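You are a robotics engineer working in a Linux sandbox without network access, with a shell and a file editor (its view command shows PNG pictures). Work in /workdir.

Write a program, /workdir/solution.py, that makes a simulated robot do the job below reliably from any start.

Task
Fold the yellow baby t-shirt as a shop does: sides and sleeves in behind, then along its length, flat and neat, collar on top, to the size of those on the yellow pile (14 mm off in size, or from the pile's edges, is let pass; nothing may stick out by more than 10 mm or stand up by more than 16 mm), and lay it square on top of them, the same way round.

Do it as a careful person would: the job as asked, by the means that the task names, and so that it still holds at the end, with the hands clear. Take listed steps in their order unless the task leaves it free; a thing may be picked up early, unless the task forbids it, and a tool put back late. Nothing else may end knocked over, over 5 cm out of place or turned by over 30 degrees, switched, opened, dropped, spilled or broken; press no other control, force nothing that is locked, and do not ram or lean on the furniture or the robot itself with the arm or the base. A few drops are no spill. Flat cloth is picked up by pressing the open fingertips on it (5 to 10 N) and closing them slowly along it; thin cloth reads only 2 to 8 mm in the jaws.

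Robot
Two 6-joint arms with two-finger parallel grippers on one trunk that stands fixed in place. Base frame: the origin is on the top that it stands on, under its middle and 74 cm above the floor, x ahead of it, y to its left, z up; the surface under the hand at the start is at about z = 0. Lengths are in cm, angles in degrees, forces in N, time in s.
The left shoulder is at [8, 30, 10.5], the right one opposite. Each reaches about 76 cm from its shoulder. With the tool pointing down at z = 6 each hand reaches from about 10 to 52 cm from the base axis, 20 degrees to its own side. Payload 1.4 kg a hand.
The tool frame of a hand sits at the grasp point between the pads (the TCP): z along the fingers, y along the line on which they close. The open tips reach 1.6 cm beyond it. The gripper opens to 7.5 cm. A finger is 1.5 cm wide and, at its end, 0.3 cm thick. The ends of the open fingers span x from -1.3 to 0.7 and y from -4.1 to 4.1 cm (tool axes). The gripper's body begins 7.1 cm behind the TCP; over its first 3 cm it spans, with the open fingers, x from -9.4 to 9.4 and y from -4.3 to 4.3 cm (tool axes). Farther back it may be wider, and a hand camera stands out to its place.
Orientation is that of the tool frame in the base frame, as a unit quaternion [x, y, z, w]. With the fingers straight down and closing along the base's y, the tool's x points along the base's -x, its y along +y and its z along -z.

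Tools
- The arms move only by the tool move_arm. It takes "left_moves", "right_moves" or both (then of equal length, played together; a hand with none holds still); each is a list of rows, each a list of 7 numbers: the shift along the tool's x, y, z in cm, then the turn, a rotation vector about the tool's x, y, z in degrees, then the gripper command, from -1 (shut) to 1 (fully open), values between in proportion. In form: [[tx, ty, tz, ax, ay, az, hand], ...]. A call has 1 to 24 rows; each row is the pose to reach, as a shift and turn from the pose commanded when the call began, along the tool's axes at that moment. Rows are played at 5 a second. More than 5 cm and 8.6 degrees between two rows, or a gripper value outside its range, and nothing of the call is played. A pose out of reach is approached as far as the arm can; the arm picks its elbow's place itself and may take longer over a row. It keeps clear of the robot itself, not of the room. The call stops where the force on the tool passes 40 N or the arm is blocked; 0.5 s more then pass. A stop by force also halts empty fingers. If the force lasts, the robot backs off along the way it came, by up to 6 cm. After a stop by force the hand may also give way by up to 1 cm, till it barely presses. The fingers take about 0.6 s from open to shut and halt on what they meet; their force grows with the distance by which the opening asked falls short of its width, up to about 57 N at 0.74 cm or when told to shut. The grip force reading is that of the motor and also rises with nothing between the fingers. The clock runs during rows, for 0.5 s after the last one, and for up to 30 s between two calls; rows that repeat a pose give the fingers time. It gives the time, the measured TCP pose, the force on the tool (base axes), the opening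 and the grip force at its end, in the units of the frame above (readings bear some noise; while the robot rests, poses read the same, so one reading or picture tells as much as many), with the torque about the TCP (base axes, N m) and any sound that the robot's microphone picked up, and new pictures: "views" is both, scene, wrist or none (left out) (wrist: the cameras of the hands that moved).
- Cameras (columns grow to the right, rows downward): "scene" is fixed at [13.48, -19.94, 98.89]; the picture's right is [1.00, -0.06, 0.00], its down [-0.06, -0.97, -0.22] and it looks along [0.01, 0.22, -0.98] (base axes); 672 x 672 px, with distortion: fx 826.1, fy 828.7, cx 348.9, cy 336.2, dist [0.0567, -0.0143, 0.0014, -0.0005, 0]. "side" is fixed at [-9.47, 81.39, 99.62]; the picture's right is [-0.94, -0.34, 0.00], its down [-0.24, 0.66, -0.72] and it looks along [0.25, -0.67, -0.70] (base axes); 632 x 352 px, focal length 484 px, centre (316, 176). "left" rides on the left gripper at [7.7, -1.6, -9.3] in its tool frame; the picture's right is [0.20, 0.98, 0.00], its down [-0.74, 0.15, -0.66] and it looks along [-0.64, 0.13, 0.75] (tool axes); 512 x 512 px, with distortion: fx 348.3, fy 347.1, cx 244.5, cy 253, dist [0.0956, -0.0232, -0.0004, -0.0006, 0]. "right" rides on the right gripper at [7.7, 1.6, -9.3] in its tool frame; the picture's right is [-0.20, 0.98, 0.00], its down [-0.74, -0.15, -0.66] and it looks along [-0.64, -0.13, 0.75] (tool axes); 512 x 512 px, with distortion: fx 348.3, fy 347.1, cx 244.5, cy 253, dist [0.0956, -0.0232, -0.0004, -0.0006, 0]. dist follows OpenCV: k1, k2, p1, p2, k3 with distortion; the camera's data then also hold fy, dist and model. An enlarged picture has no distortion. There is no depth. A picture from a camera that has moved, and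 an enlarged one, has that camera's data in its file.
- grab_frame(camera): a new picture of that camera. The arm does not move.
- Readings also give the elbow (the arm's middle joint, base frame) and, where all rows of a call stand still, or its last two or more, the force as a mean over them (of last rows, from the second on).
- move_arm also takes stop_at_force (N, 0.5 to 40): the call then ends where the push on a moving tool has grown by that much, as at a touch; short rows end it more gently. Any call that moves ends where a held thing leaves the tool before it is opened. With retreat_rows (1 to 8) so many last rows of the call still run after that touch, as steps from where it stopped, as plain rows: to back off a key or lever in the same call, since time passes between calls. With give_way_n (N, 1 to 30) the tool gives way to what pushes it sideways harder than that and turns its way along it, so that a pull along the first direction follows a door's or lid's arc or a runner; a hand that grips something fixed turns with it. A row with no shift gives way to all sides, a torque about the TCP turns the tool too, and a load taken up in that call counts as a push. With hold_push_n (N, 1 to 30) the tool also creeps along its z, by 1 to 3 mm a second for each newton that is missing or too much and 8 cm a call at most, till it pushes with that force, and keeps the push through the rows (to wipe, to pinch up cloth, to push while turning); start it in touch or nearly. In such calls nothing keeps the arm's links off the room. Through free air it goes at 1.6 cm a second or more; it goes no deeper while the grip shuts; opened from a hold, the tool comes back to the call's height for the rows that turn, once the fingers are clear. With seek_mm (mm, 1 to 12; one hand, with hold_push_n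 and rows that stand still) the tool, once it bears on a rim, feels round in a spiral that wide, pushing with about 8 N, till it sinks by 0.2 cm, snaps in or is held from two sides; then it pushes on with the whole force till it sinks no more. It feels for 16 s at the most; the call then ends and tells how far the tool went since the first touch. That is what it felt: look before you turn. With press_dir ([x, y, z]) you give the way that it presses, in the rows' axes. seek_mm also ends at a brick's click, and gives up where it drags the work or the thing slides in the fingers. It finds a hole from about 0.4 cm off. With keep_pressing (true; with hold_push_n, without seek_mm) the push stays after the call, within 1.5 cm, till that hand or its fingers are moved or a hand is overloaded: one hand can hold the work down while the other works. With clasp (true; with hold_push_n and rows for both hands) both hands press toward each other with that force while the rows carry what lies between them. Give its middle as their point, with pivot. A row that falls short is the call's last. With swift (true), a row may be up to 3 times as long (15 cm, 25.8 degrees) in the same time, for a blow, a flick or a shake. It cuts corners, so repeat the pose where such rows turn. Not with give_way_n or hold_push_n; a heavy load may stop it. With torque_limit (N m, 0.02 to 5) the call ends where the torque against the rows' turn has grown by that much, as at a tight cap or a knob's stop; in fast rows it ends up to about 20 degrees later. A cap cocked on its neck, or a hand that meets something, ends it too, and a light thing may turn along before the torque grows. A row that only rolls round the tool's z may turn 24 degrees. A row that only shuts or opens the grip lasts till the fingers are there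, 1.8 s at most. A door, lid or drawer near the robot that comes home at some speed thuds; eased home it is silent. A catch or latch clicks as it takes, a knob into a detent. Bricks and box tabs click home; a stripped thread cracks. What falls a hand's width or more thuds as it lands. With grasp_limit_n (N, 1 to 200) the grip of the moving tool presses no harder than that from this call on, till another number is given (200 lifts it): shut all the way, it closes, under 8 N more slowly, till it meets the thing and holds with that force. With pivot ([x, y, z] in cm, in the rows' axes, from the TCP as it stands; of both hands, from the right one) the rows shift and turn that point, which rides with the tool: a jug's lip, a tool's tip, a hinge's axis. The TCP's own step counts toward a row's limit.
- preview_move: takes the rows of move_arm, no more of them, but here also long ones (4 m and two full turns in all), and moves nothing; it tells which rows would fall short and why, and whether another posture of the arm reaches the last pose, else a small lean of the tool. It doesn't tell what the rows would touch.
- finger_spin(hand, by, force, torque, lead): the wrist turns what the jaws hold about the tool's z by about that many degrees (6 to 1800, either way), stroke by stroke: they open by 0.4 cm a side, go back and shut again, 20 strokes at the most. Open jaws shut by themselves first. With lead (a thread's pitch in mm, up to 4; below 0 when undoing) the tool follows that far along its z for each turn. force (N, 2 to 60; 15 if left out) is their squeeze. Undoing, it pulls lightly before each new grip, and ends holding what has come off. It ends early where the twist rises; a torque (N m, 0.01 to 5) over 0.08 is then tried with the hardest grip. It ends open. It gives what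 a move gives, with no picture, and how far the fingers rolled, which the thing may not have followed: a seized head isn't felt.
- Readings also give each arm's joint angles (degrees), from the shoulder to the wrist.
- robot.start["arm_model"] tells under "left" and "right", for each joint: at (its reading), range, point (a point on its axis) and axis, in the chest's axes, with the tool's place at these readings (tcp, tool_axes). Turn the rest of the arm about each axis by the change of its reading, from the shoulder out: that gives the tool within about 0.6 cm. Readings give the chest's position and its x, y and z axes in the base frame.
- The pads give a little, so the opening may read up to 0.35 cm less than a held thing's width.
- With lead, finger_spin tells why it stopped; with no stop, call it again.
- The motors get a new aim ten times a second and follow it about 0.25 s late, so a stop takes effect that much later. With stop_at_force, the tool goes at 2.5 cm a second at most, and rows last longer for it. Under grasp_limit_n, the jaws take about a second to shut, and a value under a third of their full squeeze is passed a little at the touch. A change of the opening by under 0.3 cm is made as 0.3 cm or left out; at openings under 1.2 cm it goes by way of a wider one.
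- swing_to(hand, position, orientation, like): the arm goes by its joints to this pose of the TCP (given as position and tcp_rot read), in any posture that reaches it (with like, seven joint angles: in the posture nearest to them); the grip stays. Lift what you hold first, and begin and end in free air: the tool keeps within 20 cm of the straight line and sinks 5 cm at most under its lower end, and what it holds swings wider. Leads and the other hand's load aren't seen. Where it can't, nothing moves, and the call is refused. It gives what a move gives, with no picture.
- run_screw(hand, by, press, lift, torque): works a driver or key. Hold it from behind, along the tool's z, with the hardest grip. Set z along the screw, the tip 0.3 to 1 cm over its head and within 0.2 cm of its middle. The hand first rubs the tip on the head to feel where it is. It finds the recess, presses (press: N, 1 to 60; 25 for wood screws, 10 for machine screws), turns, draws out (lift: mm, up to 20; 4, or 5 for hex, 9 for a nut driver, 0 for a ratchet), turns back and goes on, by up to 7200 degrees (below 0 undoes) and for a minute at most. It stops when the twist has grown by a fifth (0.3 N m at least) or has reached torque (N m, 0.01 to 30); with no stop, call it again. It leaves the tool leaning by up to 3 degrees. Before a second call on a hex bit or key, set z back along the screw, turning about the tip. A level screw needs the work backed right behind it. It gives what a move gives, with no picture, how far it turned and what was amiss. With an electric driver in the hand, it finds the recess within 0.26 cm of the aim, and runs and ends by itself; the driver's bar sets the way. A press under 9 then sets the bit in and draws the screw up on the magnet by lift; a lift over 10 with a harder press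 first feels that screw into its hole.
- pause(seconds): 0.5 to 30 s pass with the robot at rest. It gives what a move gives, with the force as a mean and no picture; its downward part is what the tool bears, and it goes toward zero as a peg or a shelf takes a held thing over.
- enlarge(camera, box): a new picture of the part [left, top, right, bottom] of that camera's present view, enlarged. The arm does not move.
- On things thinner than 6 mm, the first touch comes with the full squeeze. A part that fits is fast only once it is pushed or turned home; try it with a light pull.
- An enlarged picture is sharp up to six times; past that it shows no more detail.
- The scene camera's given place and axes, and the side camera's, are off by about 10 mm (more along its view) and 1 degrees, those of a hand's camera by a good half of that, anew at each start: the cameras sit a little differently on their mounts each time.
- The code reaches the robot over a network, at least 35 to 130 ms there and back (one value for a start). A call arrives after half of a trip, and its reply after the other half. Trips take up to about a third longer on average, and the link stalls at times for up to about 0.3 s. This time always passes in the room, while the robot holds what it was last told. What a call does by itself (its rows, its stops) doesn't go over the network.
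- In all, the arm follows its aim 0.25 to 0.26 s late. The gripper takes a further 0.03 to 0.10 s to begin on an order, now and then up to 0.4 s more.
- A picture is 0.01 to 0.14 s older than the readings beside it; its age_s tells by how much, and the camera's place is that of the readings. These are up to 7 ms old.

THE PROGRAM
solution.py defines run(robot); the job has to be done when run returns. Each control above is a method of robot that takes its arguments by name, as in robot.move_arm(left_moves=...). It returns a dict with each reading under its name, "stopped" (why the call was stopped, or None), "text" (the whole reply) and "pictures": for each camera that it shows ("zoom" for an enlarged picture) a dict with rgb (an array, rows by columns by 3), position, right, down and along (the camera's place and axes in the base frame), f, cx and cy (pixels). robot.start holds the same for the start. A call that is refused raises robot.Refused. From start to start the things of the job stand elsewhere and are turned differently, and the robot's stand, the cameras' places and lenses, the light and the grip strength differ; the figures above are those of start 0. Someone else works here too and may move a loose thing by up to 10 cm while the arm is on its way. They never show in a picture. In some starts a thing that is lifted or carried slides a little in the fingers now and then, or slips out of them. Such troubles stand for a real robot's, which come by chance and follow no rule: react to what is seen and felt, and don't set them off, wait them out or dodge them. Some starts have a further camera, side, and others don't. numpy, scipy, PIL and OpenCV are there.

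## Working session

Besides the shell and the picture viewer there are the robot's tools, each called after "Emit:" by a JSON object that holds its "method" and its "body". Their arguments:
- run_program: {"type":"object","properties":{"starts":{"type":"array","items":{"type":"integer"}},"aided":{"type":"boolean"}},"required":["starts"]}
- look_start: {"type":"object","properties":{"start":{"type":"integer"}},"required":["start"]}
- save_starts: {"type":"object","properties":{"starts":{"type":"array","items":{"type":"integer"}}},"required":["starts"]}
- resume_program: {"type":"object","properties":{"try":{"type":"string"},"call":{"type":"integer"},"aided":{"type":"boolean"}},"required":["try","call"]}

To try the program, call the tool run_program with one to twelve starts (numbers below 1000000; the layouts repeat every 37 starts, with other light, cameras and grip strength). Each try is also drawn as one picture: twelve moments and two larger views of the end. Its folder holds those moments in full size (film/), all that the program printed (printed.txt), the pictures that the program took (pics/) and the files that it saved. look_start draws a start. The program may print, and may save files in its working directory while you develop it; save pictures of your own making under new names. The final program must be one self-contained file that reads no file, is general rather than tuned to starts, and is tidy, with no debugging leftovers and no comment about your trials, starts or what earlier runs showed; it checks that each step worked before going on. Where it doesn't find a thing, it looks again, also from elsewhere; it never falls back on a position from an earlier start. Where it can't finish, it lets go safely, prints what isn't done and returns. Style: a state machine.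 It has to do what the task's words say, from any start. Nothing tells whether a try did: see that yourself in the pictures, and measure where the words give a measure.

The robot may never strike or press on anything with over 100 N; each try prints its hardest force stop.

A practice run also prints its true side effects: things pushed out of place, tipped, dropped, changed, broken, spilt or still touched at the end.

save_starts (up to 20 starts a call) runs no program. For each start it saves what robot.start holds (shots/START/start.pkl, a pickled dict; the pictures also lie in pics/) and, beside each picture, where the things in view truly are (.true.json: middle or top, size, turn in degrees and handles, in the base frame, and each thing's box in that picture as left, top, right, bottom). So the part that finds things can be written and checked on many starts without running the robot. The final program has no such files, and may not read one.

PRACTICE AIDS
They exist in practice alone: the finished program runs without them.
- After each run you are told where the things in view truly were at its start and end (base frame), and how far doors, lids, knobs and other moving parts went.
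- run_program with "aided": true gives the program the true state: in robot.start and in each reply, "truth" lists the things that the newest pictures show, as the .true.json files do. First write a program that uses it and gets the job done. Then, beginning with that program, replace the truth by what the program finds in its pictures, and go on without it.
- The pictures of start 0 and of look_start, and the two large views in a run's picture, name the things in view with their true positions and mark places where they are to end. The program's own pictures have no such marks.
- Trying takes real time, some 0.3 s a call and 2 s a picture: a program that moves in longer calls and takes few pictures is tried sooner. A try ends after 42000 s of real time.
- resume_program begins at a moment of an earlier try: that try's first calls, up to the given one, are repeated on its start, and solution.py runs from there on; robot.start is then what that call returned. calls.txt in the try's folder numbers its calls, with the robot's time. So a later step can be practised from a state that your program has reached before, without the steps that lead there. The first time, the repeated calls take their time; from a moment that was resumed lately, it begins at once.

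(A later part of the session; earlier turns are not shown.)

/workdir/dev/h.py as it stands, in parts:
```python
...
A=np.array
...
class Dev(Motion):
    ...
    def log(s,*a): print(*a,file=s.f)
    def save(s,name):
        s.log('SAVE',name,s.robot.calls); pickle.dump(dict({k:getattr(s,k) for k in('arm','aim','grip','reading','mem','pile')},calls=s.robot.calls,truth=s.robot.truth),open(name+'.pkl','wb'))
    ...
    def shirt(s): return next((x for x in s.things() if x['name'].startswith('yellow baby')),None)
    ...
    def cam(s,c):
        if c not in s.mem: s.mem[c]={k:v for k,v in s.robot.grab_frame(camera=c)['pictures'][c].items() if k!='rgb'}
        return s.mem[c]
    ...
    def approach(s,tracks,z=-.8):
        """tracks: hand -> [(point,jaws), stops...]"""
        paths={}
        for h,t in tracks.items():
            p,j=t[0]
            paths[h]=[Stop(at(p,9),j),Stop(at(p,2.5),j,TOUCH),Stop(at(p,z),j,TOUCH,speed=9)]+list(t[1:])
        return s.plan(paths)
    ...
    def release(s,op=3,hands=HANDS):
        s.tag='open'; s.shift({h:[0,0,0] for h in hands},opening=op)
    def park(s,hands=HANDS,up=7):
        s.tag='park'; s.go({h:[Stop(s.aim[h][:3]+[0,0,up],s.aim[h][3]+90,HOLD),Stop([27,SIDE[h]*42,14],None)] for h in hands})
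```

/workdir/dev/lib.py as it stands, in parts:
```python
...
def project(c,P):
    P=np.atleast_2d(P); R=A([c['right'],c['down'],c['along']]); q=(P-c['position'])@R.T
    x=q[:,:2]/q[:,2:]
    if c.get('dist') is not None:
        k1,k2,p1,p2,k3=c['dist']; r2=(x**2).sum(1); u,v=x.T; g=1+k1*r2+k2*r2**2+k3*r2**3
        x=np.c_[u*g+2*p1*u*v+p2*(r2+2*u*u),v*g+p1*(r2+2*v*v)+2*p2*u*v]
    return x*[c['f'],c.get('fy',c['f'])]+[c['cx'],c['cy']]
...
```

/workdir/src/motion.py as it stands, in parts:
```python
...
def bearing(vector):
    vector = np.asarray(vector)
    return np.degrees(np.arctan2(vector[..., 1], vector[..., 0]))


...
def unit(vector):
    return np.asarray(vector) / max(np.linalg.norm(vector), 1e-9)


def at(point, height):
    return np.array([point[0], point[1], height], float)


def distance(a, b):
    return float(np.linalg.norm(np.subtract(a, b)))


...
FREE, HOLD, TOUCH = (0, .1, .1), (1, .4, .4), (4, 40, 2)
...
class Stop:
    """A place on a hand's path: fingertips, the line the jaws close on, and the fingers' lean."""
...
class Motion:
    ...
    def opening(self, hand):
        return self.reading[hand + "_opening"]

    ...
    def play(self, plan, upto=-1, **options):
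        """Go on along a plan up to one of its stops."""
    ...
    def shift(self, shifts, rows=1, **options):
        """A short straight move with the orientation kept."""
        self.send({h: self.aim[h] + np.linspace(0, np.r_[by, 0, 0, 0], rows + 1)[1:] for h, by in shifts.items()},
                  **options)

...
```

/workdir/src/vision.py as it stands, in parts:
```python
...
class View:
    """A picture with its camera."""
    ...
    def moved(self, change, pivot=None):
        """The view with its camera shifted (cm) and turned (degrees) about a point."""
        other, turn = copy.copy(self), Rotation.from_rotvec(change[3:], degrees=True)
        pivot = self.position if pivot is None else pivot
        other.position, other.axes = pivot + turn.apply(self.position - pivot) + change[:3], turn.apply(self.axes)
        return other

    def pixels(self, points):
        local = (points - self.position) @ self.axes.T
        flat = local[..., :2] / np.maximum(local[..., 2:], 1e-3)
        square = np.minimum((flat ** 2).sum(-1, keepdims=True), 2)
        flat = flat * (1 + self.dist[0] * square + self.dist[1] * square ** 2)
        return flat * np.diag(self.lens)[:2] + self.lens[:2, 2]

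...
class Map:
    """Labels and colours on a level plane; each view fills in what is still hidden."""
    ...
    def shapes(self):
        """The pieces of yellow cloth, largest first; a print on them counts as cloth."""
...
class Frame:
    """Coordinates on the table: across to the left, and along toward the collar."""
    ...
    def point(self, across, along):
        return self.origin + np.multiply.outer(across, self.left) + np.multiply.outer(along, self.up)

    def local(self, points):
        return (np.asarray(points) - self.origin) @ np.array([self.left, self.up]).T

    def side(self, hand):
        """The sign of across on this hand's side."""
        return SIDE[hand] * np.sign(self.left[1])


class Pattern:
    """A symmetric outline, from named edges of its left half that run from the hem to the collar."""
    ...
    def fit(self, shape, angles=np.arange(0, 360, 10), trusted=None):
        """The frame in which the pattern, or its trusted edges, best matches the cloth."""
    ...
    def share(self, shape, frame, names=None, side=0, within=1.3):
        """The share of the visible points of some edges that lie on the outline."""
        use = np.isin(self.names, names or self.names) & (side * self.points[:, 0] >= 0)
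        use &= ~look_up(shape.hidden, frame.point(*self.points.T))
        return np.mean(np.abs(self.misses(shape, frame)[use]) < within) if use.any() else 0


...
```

```bash
cd /workdir && cat dev/h.py dev/p.py dev/draw.py dev/grid.py solution.py tmp/t.py
```

```text
"""dev harness round src/motion.py"""
import sys,os,time,pickle; sys.path[:0]=['/workdir/src','/workdir/dev']
from motion import *
from lib import project,topview,rigid2
from tv import grid
A=np.array
REF=[[21.0, 5.8, 0.2], [18.4, 2.6, 0.2], [28.9, -4.2, 0.2], [13.4, -1.0, 1.2],[16.7, 9.4, 0.3]]
def startno(): return int(os.getcwd().split('start')[-1].split('_')[0]) if 'start' in os.getcwd() else 0
def variant():
    import fcntl
    with open('/workdir/tmp/queue','r+') as f:
        fcntl.flock(f,fcntl.LOCK_EX); L=f.read().split('\n'); f.seek(0); f.truncate(); f.write('\n'.join(L[1:]))
    print('variant',L[0]); return eval('dict('+L[0]+')')
class Proxy:
    def __init__(s,robot): s._r=robot; s.start=robot.start; s.Refused=robot.Refused; s.calls=0; s.truth=robot.start.get('truth')
    def __getattr__(s,n):
        def f(**k):
            r=getattr(s._r,n)(**k); s.calls+=1
            if r.get('truth'): s.truth=r['truth']
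            return r
        return f
class Dev(Motion):
    def __init__(s,robot,state=None):
        s.f=open('log.txt','w',buffering=1); s.t0=time.time(); s.mem={}; s.start=startno(); s.tag=''
        if not state: return super().__init__(Proxy(robot))
        s.robot=Proxy(robot); d=pickle.load(open('/workdir/runs/'+state+'.pkl','rb')); s.robot.calls,s.robot.truth=d.pop('calls'),d.pop('truth'); s.__dict__.update(d)
    def log(s,*a): print(*a,file=s.f)
    def save(s,name):
        s.log('SAVE',name,s.robot.calls); pickle.dump(dict({k:getattr(s,k) for k in('arm','aim','grip','reading','mem','pile')},calls=s.robot.calls,truth=s.robot.truth),open(name+'.pkl','wb'))
    def things(s): t=s.robot.truth; return t['things'] if isinstance(t,dict) else t
    def shirt(s): return next((x for x in s.things() if x['name'].startswith('yellow baby')),None)
    def plan(s,paths):
        t=time.process_time(); p=super().plan(paths); s.log(f'  plan cost={p.cost:.1f} clash={p.clash:.1f} cpu={time.process_time()-t:.1f}'); return p
    def send(s,nodes,**k):
        try: super().send(nodes,**k)
        except Trouble as e: s.log('TROUBLE',e,[l for l in s.reading['text'].split('\n') if 'reach' in l]); raise
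        finally:
            s.log(f"{s.tag} #{s.robot.calls} t={s.reading['time_s']} w={time.time()-s.t0:.0f}",*[f"| {h[0]} {s.tip(h).round(1)} d={(s.tip(h)-s.aim[h][:3]).round(1)} {s.aim[h][3:].round()} o={s.opening(h)}" for h in nodes])
    def cam(s,c):
        if c not in s.mem: s.mem[c]={k:v for k,v in s.robot.grab_frame(camera=c)['pictures'][c].items() if k!='rgb'}
        return s.mem[c]
    def zoom(s,name,c,half=24,z=0):
        cam=s.cam('scene'); u=project(cam,A([[c[0]+i*half,c[1]+j*half,z] for i in(-1,1) for j in(-1,1)])); m=project(cam,at(c,z))[0]; r=min(335,np.linalg.norm(u[0]-u[1])*.58)
        m=np.clip(m,r,672-r); p=s.robot.enlarge(camera='scene',box=[int(v) for v in(*(m-r),*(m+r))])['pictures']['zoom']
        x,y,res=(c[0]-half,c[0]+half),(c[1]-half,c[1]+half),300/half
        cv2.imwrite(name+'.jpg',grid(topview(p,z,x,y,res),x,y,res)[...,::-1])
        x=s.shirt() if s.robot.truth else None
        if x: s.log('   truth',name,*[f'{k}={x[k]}'.replace(' ','') for k in('centre','top_z','own_corners','neck','lies_open','corners') if k in x])
    def sideview(s,name,c,half=15):
        cam=s.cam('side'); m=project(cam,A(c,float))[0]; r=min(170,half*cam['f']/distance(c,cam['position'])); m=np.clip(m,r,[632-r,352-r])
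        cv2.imwrite(name+'.jpg',cv2.resize(s.robot.enlarge(camera='side',box=[int(v) for v in(*(m-r),*(m+r))])['pictures']['zoom']['rgb'],(600,600))[...,::-1])
    def approach(s,tracks,z=-.8):
        """tracks: hand -> [(point,jaws), stops...]"""
        paths={}
        for h,t in tracks.items():
            p,j=t[0]
            paths[h]=[Stop(at(p,9),j),Stop(at(p,2.5),j,TOUCH),Stop(at(p,z),j,TOUCH,speed=9)]+list(t[1:])
        return s.plan(paths)
    def pinch(s,plan,op=4,over=1):
        hands=list(plan.nodes); s.tag='down'; s.play(plan,2,opening=op); todo=hands
        for k in range(3):
            s.tag='close'; s.shift({h:[0,0,-.03*(over>1)*over] for h in todo},rows=over,opening=0,over=over)
            s.log('PINCH',k,over,*[(h,s.opening(h)) for h in todo])
            todo=[h for h in todo if s.opening(h)<.1]
            if not todo: return
            s.tag='retry'; s.shift({h:[0,0,3.5] for h in todo},rows=2); s.shift({h:[0,0,0] for h in todo},opening=op+1); s.shift({h:[0,0,-3.7] for h in todo},rows=3)
        raise Trouble('pinch')
    def release(s,op=3,hands=HANDS):
        s.tag='open'; s.shift({h:[0,0,0] for h in hands},opening=op)
    def park(s,hands=HANDS,up=7):
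        s.tag='park'; s.go({h:[Stop(s.aim[h][:3]+[0,0,up],s.aim[h][3]+90,HOLD),Stop([27,SIDE[h]*42,14],None)] for h in hands})
from h import *
LAY=pickle.load(open('/workdir/tmp/lay.pkl','rb'))
def setup(b):
    sh=b.shirt(); T,th=rigid2(REF,sh['own_corners']+[sh['neck']]); L=LAY[b.start%37]
    d=1 if abs(th)>90 else -1; py=L['pile'][1]; b.pile=at(L['pile'],6)
    b.mem.update(d=d,yc=min(0,py-33) if d>0 else max(0,py+33),pile=L['pile'],pyaw=L['yaw'])
    return T,th
def pass1(b,T,th,end_jaws=0,zr=1.5,shake=0,dry=False,xs=((16,38),(46,23))):
    d,yc=b.mem['d'],b.mem['yc']; cuffs=[(T([32,-3.6]),40+th),(T([11.6,-.7]),th)]
    cuffs=dict(zip(HANDS,cuffs if d>0 else cuffs[::-1])); x0,x1=xs[d<0]
    tr={}
    for h,(p,j) in cuffs.items():
        y=lambda w:yc+SIDE[h]*w
        mid=.5*p+.5*A([26 if d>0 else 32,y(16)])
        tr[h]=[(p,j),Stop(at(p,5),j,HOLD),Stop(at(mid,15),None),Stop([26 if d>0 else 36,y(17.7),28],None),Stop([x0,y(17.5),22],end_jaws),Stop([x0+d*6,y(17.7),11],end_jaws,HOLD),Stop([x1-d*3,y(17.7),3],end_jaws,HOLD),Stop([x1,y(17.7),zr],end_jaws,HOLD)]
    plan=b.approach(tr)
    if dry: return plan
    b.pinch(plan); b.tag='lay'; b.play(plan,5)
    if shake:
        b.send({h:b.aim[h]+np.outer([1,1,0,0,1,1,0,0,0,0],[4.5,0,0,0,0,0]) for h in HANDS})
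    b.play(plan); b.release(3.5); b.park()
def page(b,over=15,lift=0,op=4,zr=1.0,inset=(1.8,1.3),dry=False):
    d,yc=b.mem['d'],b.mem['yc']; sh=b.shirt(); C=A(sh['own_corners'])[:,:2]
    hem=sorted(C[:2],key=lambda p:-p[1]); lat=unit(hem[0]-hem[1]); up=A([lat[1],-lat[0]])*d
    G={h:hem[i]+up*inset[0]-SIDE[h]*lat*inset[1] for i,h in enumerate(HANDS)}; m=(G['left']+G['right'])/2
    R=19.5; crease=m+up*R; w=distance(*G.values())/2+.2; xe=10.5 if d>0 else 49
    tr={}
    for h in HANDS:
        s=SIDE[h]*lat*w
        arc=lambda a,e=0:at(crease+s-up*(R+e)*np.cos(np.radians(a)),zr+(R+e)*np.sin(np.radians(a)))
        back=lambda a,e=0:A([xe+d*(1.5+R-(R+e)*np.cos(np.radians(a))),yc+SIDE[h]*w,zr+(R+e)*np.sin(np.radians(a))]); j=bearing(lat)
        tr[h]=[(G[h],j)]+[Stop(arc(a,e),j,HOLD) for a,e in((30,0),(60,0),(90,lift/2),(90+over,lift))]+[Stop(back(a,e),90,HOLD) for a,e in((80,lift),(55,lift/3),(25,0),(0,1.5))]
    plan=b.approach(tr)
    if dry: return plan
    b.pinch(plan,op); b.tag='page'; b.play(plan); b.release(3); b.park()
def safe(f):
    def run(robot):
        try: f(robot)
        except Trouble as e: print('TROUBLE',e)
    return run
def pass1b(b,T,th,end_jaws=0,zt=10.5,back=10,dry=False):
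    d,yc=b.mem['d'],b.mem['yc']; cuffs=[(T([32,-3.6]),40+th),(T([11.6,-.7]),th)]
    cuffs=dict(zip(HANDS,cuffs if d>0 else cuffs[::-1])); x0=33 if d>0 else 24
    tr={}
    for h,(p,j) in cuffs.items():
        y=lambda w:yc+SIDE[h]*w
        mid=.5*p+.5*A([28,y(16)])
        tr[h]=[(p,j),Stop(at(p,5),j,HOLD),Stop(at(mid,15),None),Stop([x0,y(17.7),26],None),Stop([x0-d*3,y(17.7),20],end_jaws),Stop([x0-d*14,y(17.7),zt+2],end_jaws,HOLD),
          Stop([x0-d*14,y(17.7),zt],end_jaws,HOLD,speed=8),Stop([x0-d*(14-back*.7),y(17.7),zt*.6],end_jaws,HOLD,speed=15),Stop([x0-d*(14-back*1.2),y(17.7),2.5],end_jaws,HOLD,speed=15)]
    plan=b.approach(tr)
    if dry: return plan
    b.pinch(plan); b.tag='lay'; b.play(plan); b.release(3.5); b.park()
def shoulders(b,G,jaws,op=4,zr=1.2,flip=True,top=32,x1=None,dry=False):
    d,yc=b.mem['d'],b.mem['yc']; w=distance(*G.values())/2+.3; x1=x1 or (41 if d>0 else 17); tr={}
    for h in HANDS:
        y=yc+SIDE[h]*w; p=G[h]; x0=x1-d*(28 if top>25 else 14)
        tr[h]=[(p,jaws[h]),Stop(at(p,6),jaws[h],HOLD),Stop([.5*p[0]+.5*x0,y,top*.75],0,FREE),Stop([x0+d*3,y,top],0,FREE),Stop([x0,y,top-2],0,FREE),Stop([x0+d*abs(x1-x0)*.55,y,top*.55],0,HOLD),Stop([x1-d*3,y,4],0,HOLD),Stop([x1,y,zr],0,HOLD,speed=12)]
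    plan=b.approach(tr)
    if dry: return plan
    b.pinch(plan,op); b.tag='shoulders'; b.play(plan); b.release(3); b.park()
def shoulder_points(b):
    sh=b.shirt(); C=sorted(A(sh['own_corners'])[2:,:2],key=lambda p:-p[1]); n=A(sh['neck'][:2]); lat=unit(C[0]-C[1])
    return {h:n+unit(C[i]-n)*10.5 for i,h in enumerate(HANDS)},{h:bearing(lat)+90 for h in HANDS}

class Frame:
    def __init__(s,o,up): s.o=A(o[:2],float); s.up=unit(up[:2]); s.lat=A([-s.up[1],s.up[0]]); s.lat*=np.sign(s.lat[1]); s.a=bearing(s.up)
    def __call__(s,l,u,z=0): return at(s.o+l*s.lat+u*s.up,z)
    def inv(s,p): p=A(p[:2])-s.o; return A([p@s.lat,p@s.up])
def hemframe(b):
    C=A(b.shirt()['own_corners'])[:,:2]; hem=sorted(C[:2],key=lambda p:-p[1]); lat=unit(hem[0]-hem[1])
    return Frame((hem[0]+hem[1])/2,A([lat[1],-lat[0]])*b.mem['d'])
def unflap(b,w=14.7,inn=5.3,drag=3,op=4.5,top=11,tilt=0,dry=False):
    F=hemframe(b); un=F.inv(b.shirt()['neck'])[1]; uc=(33+un)/2; u0=un+inn; R=uc-u0; b.log('neck',un,'crease',uc); tr={}
    for h in HANDS:
        l=SIDE[h]*w; e=SIDE[h]*(w+.6); L=lambda k:-F.up*k*tilt
        tr[h]=[(F(l,u0)[:2],F.a),Stop(F(l,u0+1,4),F.a,HOLD),Stop(F(e,uc-1,top-1),F.a,HOLD),Stop(F(e,uc+R*.7,top),F.a,HOLD,L(.5)),Stop(F(e,uc+R+drag*.6,5),F.a,HOLD,L(1)),Stop(F(e,uc+R+drag+1,1.2),F.a,HOLD,L(1),speed=12)]
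    plan=b.approach(tr)
    if dry: return plan
    b.pinch(plan,op); b.tag='unflap'; b.play(plan,5); b.sideview('m',F(0,uc+3,6),22); b.play(plan); b.release(3); b.park()

def pass1u(b,T,th,xh=None,travel=25,zr=1.5,dry=False,w=17.6):
    """lay face up, flap underneath. xh: where the hem is to end"""
    d,yc=b.mem['d'],b.mem['yc']; cuffs=[(T([32,-3.6]),40+th),(T([11.6,-.7]),th)]
    cuffs=dict(zip(HANDS,cuffs if d>0 else cuffs[::-1])); xh=xh or (41 if d>0 else 21); x1=xh-d*22; x0=x1+d*travel
    tr={}
    for h,(p,j) in cuffs.items():
        y=yc+SIDE[h]*w; top=A([36 if d>0 else 24,y]); mid=.5*p+.5*top
        tr[h]=[(p,j),Stop(at(p,5),j,HOLD),Stop(at(mid,15),None),Stop(at(top,27),None),Stop([x0,y,23],0),Stop([x0-d*travel*.45,y,13],0,HOLD),Stop([x1+d*2.5,y,3],0,HOLD,speed=16),Stop([x1,y,zr],0,HOLD,speed=12)]
    plan=b.approach(tr)
    if dry: return plan
    b.pinch(plan); b.tag='lay'; b.play(plan,5); b.play(plan); b.release(3.5); b.park()
def turn(b,xc=None,drag=2,op=4,zr=1.0,inset=(1.8,1.3),R=19.7,incl=20,dry=False):
    d=b.mem['d']; F=hemframe(b); F=Frame(F.o,-F.up); C=A(b.shirt()['own_corners'])[:,:2]; w=distance(C[0],C[1])/2-inset[1]
    xc=xc or (32 if d>0 else 29); yc=b.mem['yc']; G=Frame([xc,yc],A([-d,0.])); tr={}
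    for h in HANDS:
        l=SIDE[h]*(11.3+.2); arc=lambda a,k=1,e=0:G(l,e-R*k*np.cos(np.radians(a)),zr+R*k*np.sin(np.radians(a)))
        p=F(SIDE[h]*w,inset[0])
        tr[h]=[(p[:2],F.a+90),Stop(p+[0,0,2.5],F.a+90,HOLD),Stop(arc(incl),90,HOLD,speed=15)]+[Stop(arc(a,k,e),90,HOLD) for a,k,e in((50,.97,0),(90,.93,0),(130,.97,0),(160,1,drag/2))]+[Stop(arc(180,1,drag),90,HOLD,speed=12)]
    plan=b.approach(tr)
    if dry: return plan
    b.pinch(plan,op); b.tag='turn'; b.play(plan); b.release(3); b.park()
from vision import *
def tile(table,c,half=18,res=12,shapes=(),marks=(),lines=(),text=''):
    X,Y=np.meshgrid(c[0]+half-np.arange(int(2*half*res))/res,c[1]+half-np.arange(int(2*half*res))/res,indexing='ij'); q=cells(np.dstack([X,Y])).astype(np.float32)
    im=cv2.remap(table.rgb,q[1],q[0],cv2.INTER_CUBIC); P=lambda p:(int(round((c[1]+half-p[1])*res)),int(round((c[0]+half-p[0])*res)))
    for s in shapes:
        for p,ok in zip(s.outline[::2],s.seen[::2]): cv2.circle(im,P(p),0,(0,0,255) if ok else (255,0,255),-1)
    for l in lines: cv2.polylines(im,[np.array([P(p) for p in l])],False,(255,255,255),1,cv2.LINE_AA)
    for p in marks: cv2.circle(im,P(p),3,(255,0,0),-1)
    for i,t in enumerate(str(text).split('\n')): cv2.putText(im,t,(3,16+16*i),0,.5,(255,255,255),1,cv2.LINE_AA)
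    return im
def sheet(T,cols,name='/workdir/tmp/a.jpg'):
    T=list(T)+[0*T[0]]*(-len(T)%cols); cv2.imwrite(name,np.vstack([np.hstack(T[i:i+cols]) for i in range(0,len(T),cols)])[...,::-1],[1,92])
import json,glob
def load(png):
    d=json.load(open(png[:-4]+'.json')); d['rgb']=cv2.imread(png)[...,::-1].copy(); return View(d)
import sys,cv2,numpy as np,glob
# grid.py RUN name1 name2 ... : one tile per start and name
import os
runs=sorted(glob.glob(f'/workdir/runs/{sys.argv[1]}*'),key=lambda r:int(r.split('start')[-1].split('_')[0])); names=sys.argv[2:]
T=[]
for r in runs:
    for n in names:
        f=f'{r}/{n}.jpg'
        im=cv2.imread(f) if os.path.exists(f) else np.zeros((560,700,3),np.uint8)
        cv2.putText(im,r.split('start')[-1]+n,(5,35),0,1.2,(0,0,255),3); T.append(im)
H=max(i.shape[0] for i in T);Wd=max(i.shape[1] for i in T)
T=[np.pad(i,((0,H-i.shape[0]),(0,Wd-i.shape[1]),(0,0))) for i in T]
best=min([c for c in range(1,len(T)+1) if c%len(names)==0 or len(runs)==1],key=lambda c:max(c*Wd/1.3,-(-len(T)//c)*H))
T+=[0*T[0]]*(-len(T)%best)
im=np.vstack([np.hstack(T[i:i+best]) for i in range(0,len(T),best)])
s=min(1,float(os.environ.get('W',1500))/im.shape[1],float(os.environ.get('W',1500))*.8/im.shape[0]); cv2.imwrite('/workdir/tmp/a.jpg',cv2.resize(im,None,fx=s,fy=s,interpolation=cv2.INTER_AREA))
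import sys; sys.path.insert(0,'/workdir/dev')
from p import *
@safe
def run(robot):
    b=Dev(robot)
    T,th=setup(b); c=[30,b.mem['yc']]
    pass1u(b,T,th); b.zoom('a',c,26); b.save('s1')
    turn(b); b.zoom('b',c,26); b.save('s2')
import sys; sys.path.insert(0,'/workdir/dev')
from p import *
import json,glob
os.chdir('/workdir/tmp')
class R: Refused=Exception
def fake(n):
    r=R(); r.start=pickle.load(open(f'/workdir/shots/{n}/start.pkl','rb')); T=[]
    for f in glob.glob(f'/workdir/shots/{n}/pics/*.true.json'):
        t=json.load(open(f)); T+=t['things'] if isinstance(t,dict) else t
    r.start['truth']=T; b=Dev(r); b.start=n; return b
if __name__=='__main__':
  for n in [0,33,23,28,27,31,34,2,11,14,19,22,29,32,30,18]:
    b=fake(n); p=pass1u(b,*setup(b),dry=True); d,yc=b.mem['d'],b.mem['yc']; xh=41 if d>0 else 21
    b.shirt()['own_corners'][:2]=[[xh,yc+12.6,0],[xh,yc-12.6,0]]; q=turn(b,dry=True)
    print(n,d,round(yc),round(p.cost,1),round(p.clash,1),'|',round(q.cost,1),round(q.clash,1))
```

```bash
cd /workdir; cat tmp/heap.py; ls runs | tail -30; W=1500 python3 dev/grid.py 020 a b
```

```text
import sys; sys.path[:0]=['/workdir/src','/workdir/dev']
from h import *; from draw import *
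LAY=pickle.load(open('/workdir/tmp/lay.pkl','rb')); T=[]
for s in range(40):
    st=pickle.load(open(f'shots/{s}/start.pkl','rb')); m=Map([View(st['pictures']['scene'])]); S=m.shapes(); L=LAY[s%37]
    sh=min(S,key=lambda x:distance(x.centre,(L['c0']+L['c1'])/2)); F=sh.print_frame(); C=sh.both_cuffs(F)
    T.append(tile(m,sh.centre,16,5.3,[],[c[1] for c in C[:2]],[[c[1],c[1]+4*c[2]] for c in C[:2]]+[[F.origin,F.point(0,5)]],text=f'{s} {wrap(F.angle-L["th"]):.0f} '+' '.join(f'{c[0]:.1f}' for c in C[:4])))
sheet(T,8)
017_start28
017_start33
017_start37
017_start57
017_start60
017_start64
017_start65
017_start70
018_start0
018_start20
018_start23
018_start27
018_start28
018_start33
019_start0
019_start23
019_start27
019_start28
019_start33
019_start60
019_start65
019_start70
020_start0
020_start19
020_start23
020_start27
020_start28
020_start30
020_start31
020_start33
```

View /workdir/start0/pics/000_scene.png

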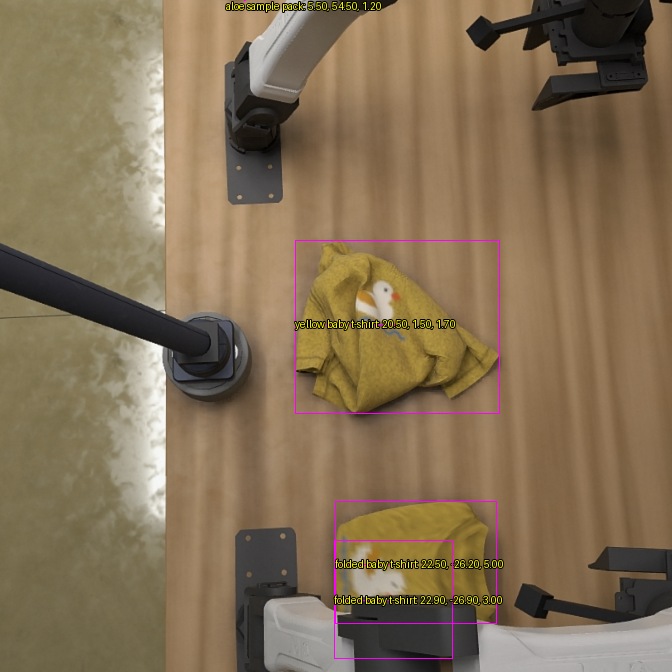

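View /workdir/tmp/a.jpg

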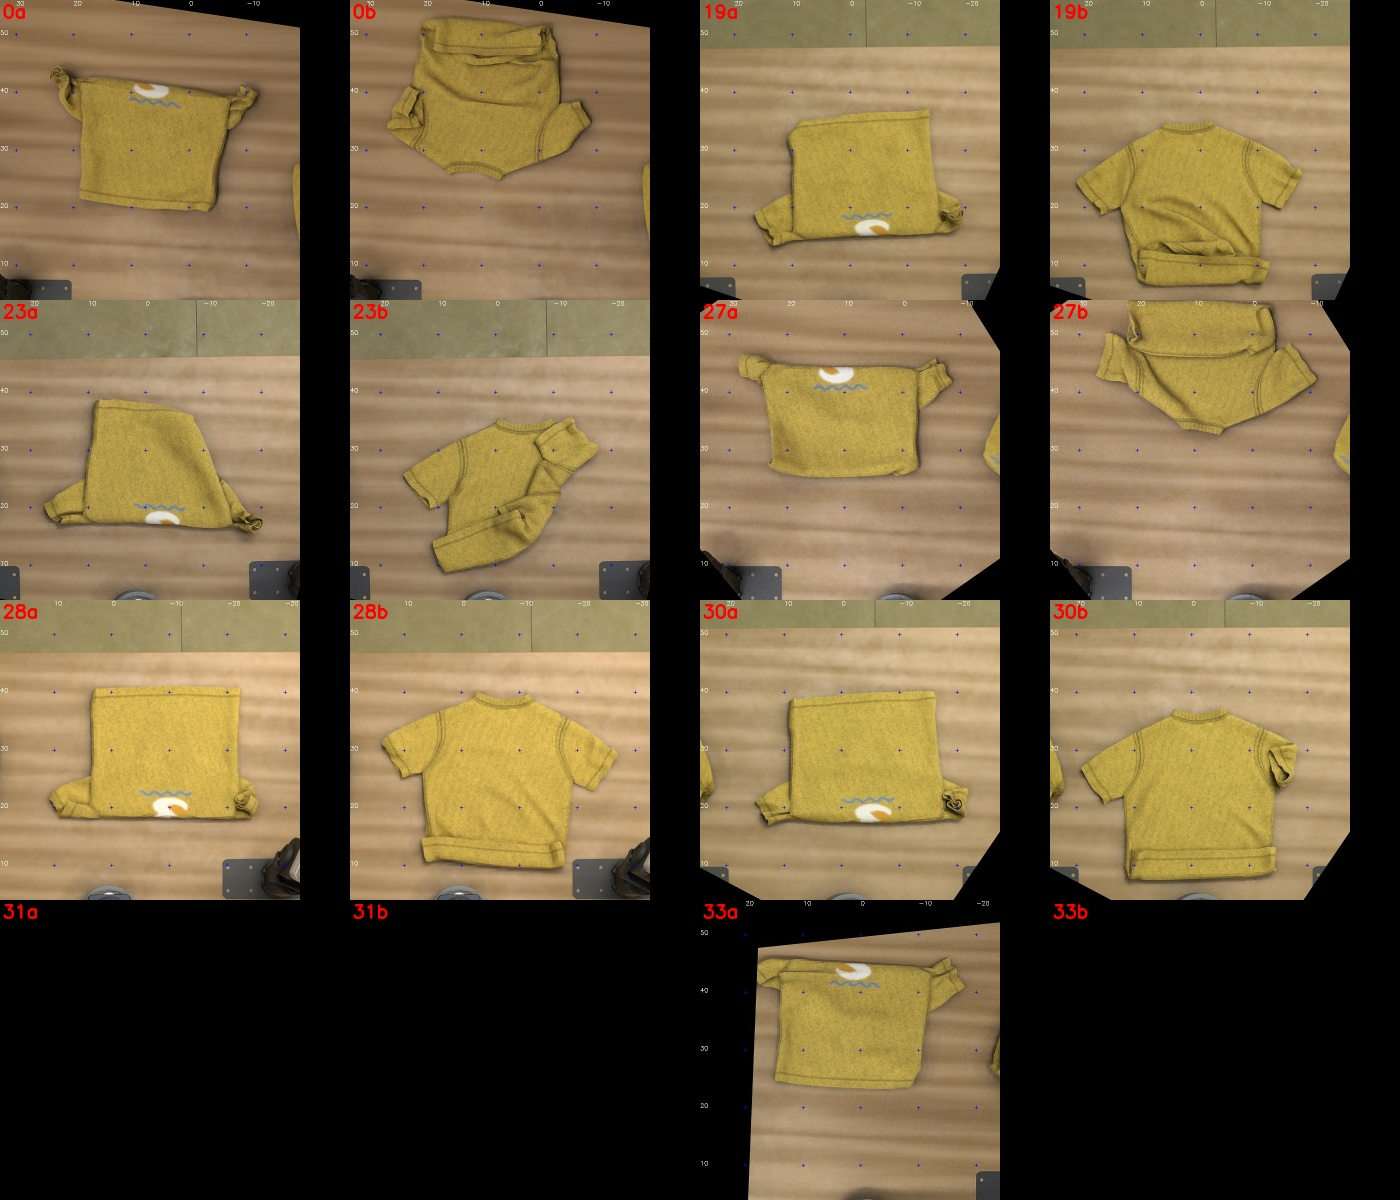

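```bash
cd /workdir && cat runs/020_start0/log.txt; cat runs/020_start0/printed.txt | head; cat shots/0/pics/000_scene.true.json | head -c 2500
```

```text
  plan cost=12.3 clash=-0.6 cpu=1.2
down #1 t=5.2 w=37 | l [11.5 -0.7  0.5] d=[-0.1  0.   1.3] [-90.   0.   0.] o=4.0 | r [32.1 -3.4  0.1] d=[0.1 0.2 0.9] [-50.   0.   0.] o=4.0
close #2 t=10.7 w=213 | l [12.1 -0.6  0.5] d=[0.5 0.1 1.3] [-90.   0.   0.] o=0.47 | r [32.1 -3.3  0. ] d=[0.1 0.3 0.8] [-50.   0.   0.] o=0.42
PINCH 0 1 ('left', 0.47) ('right', 0.42)
lay #3 t=15.5 w=327 | l [24.  23.7 26.8] d=[-0.  -0.7 -0.2] [-15.  35.  -8.] o=0.45 | r [ 24.3 -10.   27.1] d=[0.3 0.8 0.1] [38. 19. 28.] o=0.4
lay #5 t=21.6 w=474 | l [42.7 23.2  1.4] d=[-0.3 -1.2 -0.1] [-90.   0.   0.] o=0.45 | r [43.2 -9.6  1.8] d=[0.2 1.2 0.3] [90.  0.  0.] o=0.4
open #6 t=22.5 w=496 | l [42.9 23.8  1.4] d=[-0.1 -0.6 -0.1] [-90.   0.   0.] o=3.55 | r [ 43.2 -10.1   1.7] d=[0.2 0.7 0.2] [90.  0.  0.] o=3.5
  plan cost=2.5 clash=-1.6 cpu=0.3
park #7 t=25.6 w=530 | l [27.2 41.9 13.9] d=[ 0.2 -0.1 -0.1] [-75.   2.   1.] o=3.55 | r [ 26.9 -42.3  13.9] d=[-0.1 -0.3 -0.1] [75.  2. -1.] o=3.5
   truth a centre=[36.1,6.3,0.8] top_z=4.3 own_corners=[[23.6,16.8,0.2],[22.1,-3.6,0.7],[41.4,-9.0,0.4],[43.6,20.2,3.0]] neck=[32.8,6.8,0.2] lies_open=0.6 corners=[[21.4,-3.6,1.4],[41.6,-12.0,1.3],[45.7,22.4,2.6],[23.7,18.7,0.7]]
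SAVE s1 9
  plan cost=10.4 clash=-1.4 cpu=0.8
down #10 t=30.1 w=547 | l [25.4 15.5  0.2] d=[0.1 0.1 1. ] [-4.  0.  0.] o=4.05 | r [24.1 -2.1  0.6] d=[0.1 0.3 1.4] [-4.  0.  0.] o=4.0
close #11 t=35.7 w=662 | l [25.3 15.3  0.2] d=[-0.  -0.1  1. ] [-4.  0.  0.] o=0.4 | r [24.2 -1.7  0.4] d=[0.2 0.8 1.2] [-4.  0.  0.] o=0.28
PINCH 0 1 ('left', 0.4) ('right', 0.28)
turn #12 t=41.0 w=727 | l [50.9 16.   1.4] d=[ 0.2 -2.3  0.4] [-0. 32.  0.] o=0.4 | r [50.8 -2.2  1.3] d=[0.1 2.5 0.3] [ 0. 32.  0.] o=0.25
open #13 t=41.9 w=735 | l [51.  17.4  1.3] d=[ 0.3 -0.9  0.3] [-0. 32.  0.] o=3.0 | r [50.6 -4.   1. ] d=[-0.1  0.7 -0. ] [ 0. 32.  0.] o=2.95
  plan cost=8.4 clash=-0.9 cpu=0.3
park #14 t=45.3 w=743 | l [27.2 42.3 14. ] d=[0.2 0.3 0. ] [30. 10.  1.] o=3.0 | r [ 27. -42.  14.] d=[ 0. -0. -0.] [-30.  10.  -1.] o=2.95
   truth b centre=[42.4,9.3,0.7] top_z=3.3 own_corners=[[49.3,16.5,1.3],[49.9,0.3,0.8],[36.3,-7.0,0.4],[36.3,21.5,0.9]] neck=[28.2,10.9,0.2] lies_open=0.72 corners=[[32.4,-5.6,1.3],[52.9,-2.0,0.9],[53.7,20.2,1.4],[35.1,25.4,1.0]]
SAVE s2 15
{"time_s": 0.0, "things": [{"name": "yellow baby t-shirt", "centre": [20.5, 1.5, 1.7], "corners": [[10.3, -1.9, 1.0], [17.1, -7.6, 3.2], [35.0, -1.1, 0.7], [16.1, 14.3, 1.1]], "top_z": 5.3, "own_corners": [[21.0, 5.8, 0.2], [18.4, 2.6, 0.2], [28.9, -4.2, 0.2], [13.4, -1.0, 1.2]], "lies_open": 0.35, "neck": [16.7, 9.4, 0.3], "box": [295, 240, 499, 413]}, {"name": "folded baby t-shirt", "centre": [22.5, -26.2, 5.0], "size": [16.3, 17.8, 2.0], "yaw": -89.0, "tilt": 0, "foot_top_z": [4.0, 6.0], "box": [335, 501, 496, 623]}, {"name": "folded baby t-shirt", "centre": [22.9, -26.9, 3.0], "size": [16.3, 17.8, 2.0], "yaw": -88.0, "tilt": 0, "foot_top_z": [1.8, 4.2], "box": [334, 540, 452, 658]}, {"name": "folded baby t-shirt", "centre":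 [23.2, -26.4, 1.0], "size": [16.3, 17.8, 2.0], "yaw": -91.0, "tilt": 0, "foot_top_z": [-0.2, 2.2]}, {"name": "aloe sample pack", "centre": [5.5, 54.5, 1.2], "size": [10.0, 2.4, 5.2], "yaw": -86.0, "tilt": 90, "foot_top_z": [0.0, 2.4], "box": [226, -15, 265, -5]}]}
```

```bash
cd /workdir && cat >> dev/p.py <<'EOF'

# ---- folds
import vision as V, draw
FLAT=V.Pattern(('hem',(0,0),(12.5,0)),('side',(12.5,0),(12.9,19.7)),('pit',(12.9,19.7),(16.3,19.3)),('cuff',(16.3,19.3),(20.1,25.2)),('sleeve',(20.1,25.2),(13.2,29.6)),('shoulder',(13.2,29.6),(6.2,32.1)),('collar',(6.2,32.1),(4.4,33.8)),('collar',(4.4,33.8),(0,32.8)))
def truthframe(b):
    sh=b.shirt(); C=A(sh['own_corners'])[:,:2]; o=(C[0]+C[1])/2
    return V.Frame(o,bearing(A(sh['neck'][:2])-o))
def snap(b,name,F,half=20,along=17,lines=True):
    """top view about the shirt"""
    c=F.point(0,along); cam=b.cam('scene'); u=project(cam,A([[c[0]+i*half,c[1]+j*half,0] for i in(-1,1) for j in(-1,1)])); m=project(cam,at(c,0))[0]; r=min(335,np.linalg.norm(u[0]-u[1])*.6)
    m=np.clip(m,r,672-r); p=b.robot.enlarge(camera='scene',box=[int(v) for v in(*(m-r),*(m+r))])['pictures']['zoom']
    v=V.View(p); off=b.mem.get('off',np.zeros(2)); v=v.moved(np.r_[off,0,0,0,0]); n=500
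    U,L=np.meshgrid(np.linspace(along+half,along-half,n),np.linspace(half,-half,n),indexing='ij'); px=v.pixels(np.dstack([F.point(L,U),np.full(U.shape,b.mem.get('z',.6))])).astype(np.float32)
    im=cv2.remap(v.rgb,px,None,cv2.INTER_CUBIC); P=lambda l,u:(int((half-l)*n/2/half),int((along+half-u)*n/2/half))
    for l in(-8.15,0,8.15):
        for u in(0,8,16,25,33.8): cv2.drawMarker(im,P(l,u),(0,0,255),cv2.MARKER_CROSS,9)
    cv2.imwrite(name+'.jpg',im[...,::-1]); x=b.shirt() if b.robot.truth else None
    if x: b.log('   truth',name,x['top_z'],[F.local(c[:2]).round(1).tolist() for c in x['own_corners']+[x['neck']]],{k:v for k,v in x.items() if k not in('own_corners','neck','corners','box','name','top_z')})
    return v
def fitflat(b):
    F=truthframe(b); v=V.View(b.robot.grab_frame(camera='scene')['pictures']['scene']); sh=min(V.Map([v]).shapes(),key=lambda s:distance(s.centre,F.point(0,17)))
    t=time.process_time(); G=FLAT.fit(sh); b.log('fit',G.origin,G.angle,'truth',F.origin,F.angle,'share',FLAT.share(sh,G),time.process_time()-t)
    b.mem['off']=F.origin-G.origin; b.mem['F']=V.Frame(F.origin,G.angle); return b.mem['F']
def sweep(b,plan,inward,op,stay=1.):
    """close with the inner finger standing still"""
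    b.tag='down'; b.play(plan,2,opening=op); b.tag='close'
    b.shift({h:np.r_[inward[h]*op/2*stay,0] for h in plan.nodes},rows=2,opening=0,over=2); b.log('PINCH',*[(h,b.opening(h)) for h in plan.nodes])
def foldtrack(edge,target,bite,op,stay,zr,tilt=0,hk=.8,extra=0):
    """edge point goes to target"""
    v=unit(target-edge); j=bearing(v); R=distance(edge,target)/2; c=(edge+target)/2
    start=edge+v*(bite-op/2); g=start+v*op/2*stay; r=R-1
    end=target-v*1+v*extra
    return [(start,j),Stop(at(g+v*.25*r,.45*r*hk+.5),j,HOLD,speed=12),Stop(at(c,r*hk+.8),j,HOLD,v*tilt*.4,speed=15),Stop(at(c+.7*(end-c),.6*r*hk+zr*.7),j,HOLD,v*tilt*.8,speed=15),Stop(at(end,zr),j,(4,4,2),v*tilt,speed=10)],v
def fold(b,moves,op=4,stay=1.,bite=3.2,zr=1.2,tilt=0,extra=0,hk=.8,rel=2.5,park=True):
    tr,inward={},{}
    for h,(e,t) in moves.items(): tr[h],inward[h]=foldtrack(e,t,bite,op,stay,zr,tilt,hk,extra)
    plan=b.approach(tr); sweep(b,plan,inward,op,stay); b.tag='fold'; b.play(plan); b.release(rel,list(moves))
    if park: b.park(list(moves))
    else: b.shift({h:[0,0,6] for h in moves},rows=2)
EOF
cat > solution.py <<'EOF'
import sys; sys.path.insert(0,'/workdir/dev')
from p import *
@safe
def run(robot):
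    b=Dev(robot,'016_start0/s2'); F=fitflat(b); snap(b,'a',F,22); W=8.15
    def one(h,l,u,**k):
        s=F.side(h); fold(b,{h:(F.point(s*l,u),F.point(s*(2*W-l),u))},**k)
    one('left',12.5,1.5); snap(b,'b',F,22)
    one('left',18.8,23.5); snap(b,'c',F,22)
    one('right',18.8,23.5); snap(b,'d',F,22)
    one('right',12.5,1.5); snap(b,'e',F,22); b.save('s3')
EOF
python3 -c "
import sys; sys.path.insert(0,'/workdir/dev')
import p"
```

```text
(no output)
```

Emit:
{"method": "resume_program", "body": {"try": "016_start0", "call": 15, "aided": true}}

```text
start 0: the program ran to its end; ended at 90 s after 26 calls; force stops 0; side effects: none; picture: runs/021_start0/film.png
truly, at the start (base frame, cm): yellow baby t-shirt middle [20.5, 1.5, 1.7], its own corners (two of the hem, then the upper outer ends) [[21.0, 5.8, 0.2], [18.4, 2.6, 0.2], [28.9, -4.2, 0.2], [13.4, -1.0, 1.2]], the middle of its top edge [16.7, 9.4, 0.3], 35% lying open; folded baby t-shirt middle [22.5, -26.2, 5.0], turned -89.0 degrees; folded baby t-shirt middle [22.9, -26.9, 3.0], turned -88.0 degrees; folded baby t-shirt middle [23.2, -26.4, 1.0], turned -91.0 degrees; aloe sample pack middle [5.5, 54.5, 1.2], turned -86.0 degrees
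truly, at the end (base frame, cm): yellow baby t-shirt middle [29.8, 5.7, 1.0], its own corners (two of the hem, then the upper outer ends) [[47.8, 11.6, 1.8], [44.6, -1.9, 1.5], [21.7, 5.8, 2.8], [23.3, 5.5, 1.0]], the middle of its top edge [14.4, 5.5, 0.2], 49% lying open; folded baby t-shirt middle [22.5, -26.2, 5.0], turned -89.0 degrees; folded baby t-shirt middle [22.9, -26.9, 3.0], turned -88.0 degrees; rose sample pack middle [15.0, 54.5, 1.2], turned -95.0 degrees; folded baby t-shirt middle [23.2, -26.4, 1.0], turned -91.0 degrees
```

```bash
cd /workdir && grep -E "fit|truth|PINCH|TROUBLE|SAVE" runs/021_start0/log.txt; W=1500 python3 dev/grid.py 021 a b c d e
```

```text
fit [45.20401686  5.97760364] 180.00974094047706 truth [47.1   5.95] 179.73555981837995 share 1.0 0.09473635000000002
   truth a 2.3 [[-12.2, -0.1], [12.2, 0.1], [19.6, 25.8], [-19.3, 25.7], [-0.2, 32.5]] {'centre': [29.7, 5.9, 0.4], 'lies_open': 0.95}
PINCH ('left', 0.25)
   truth b 2.2 [[-8.5, -0.5], [12.2, -0.3], [19.6, 25.7], [-19.6, 23.7], [-0.4, 32.4]] {'centre': [30.2, 5.9, 0.4], 'lies_open': 0.94}
PINCH ('left', 0.35)
   truth c 2.8 [[-7.2, -0.5], [12.2, -0.3], [19.6, 25.7], [0.5, 23.6], [-0.1, 32.6]] {'centre': [30.1, 3.7, 0.6], 'lies_open': 0.74}
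PINCH ('right', 0.38)
   truth d 3.4 [[-6.8, -0.5], [11.6, 4.7], [0.0, 25.7], [0.3, 23.9], [0.5, 32.7]] {'centre': [29.7, 6.0, 0.9], 'lies_open': 0.5}
PINCH ('right', 0.17)
   truth e 3.4 [[-5.6, -0.7], [7.8, 2.5], [0.1, 25.4], [0.4, 23.8], [0.4, 32.7]] {'centre': [29.8, 5.7, 1.0], 'lies_open': 0.49}
SAVE s3 41
```

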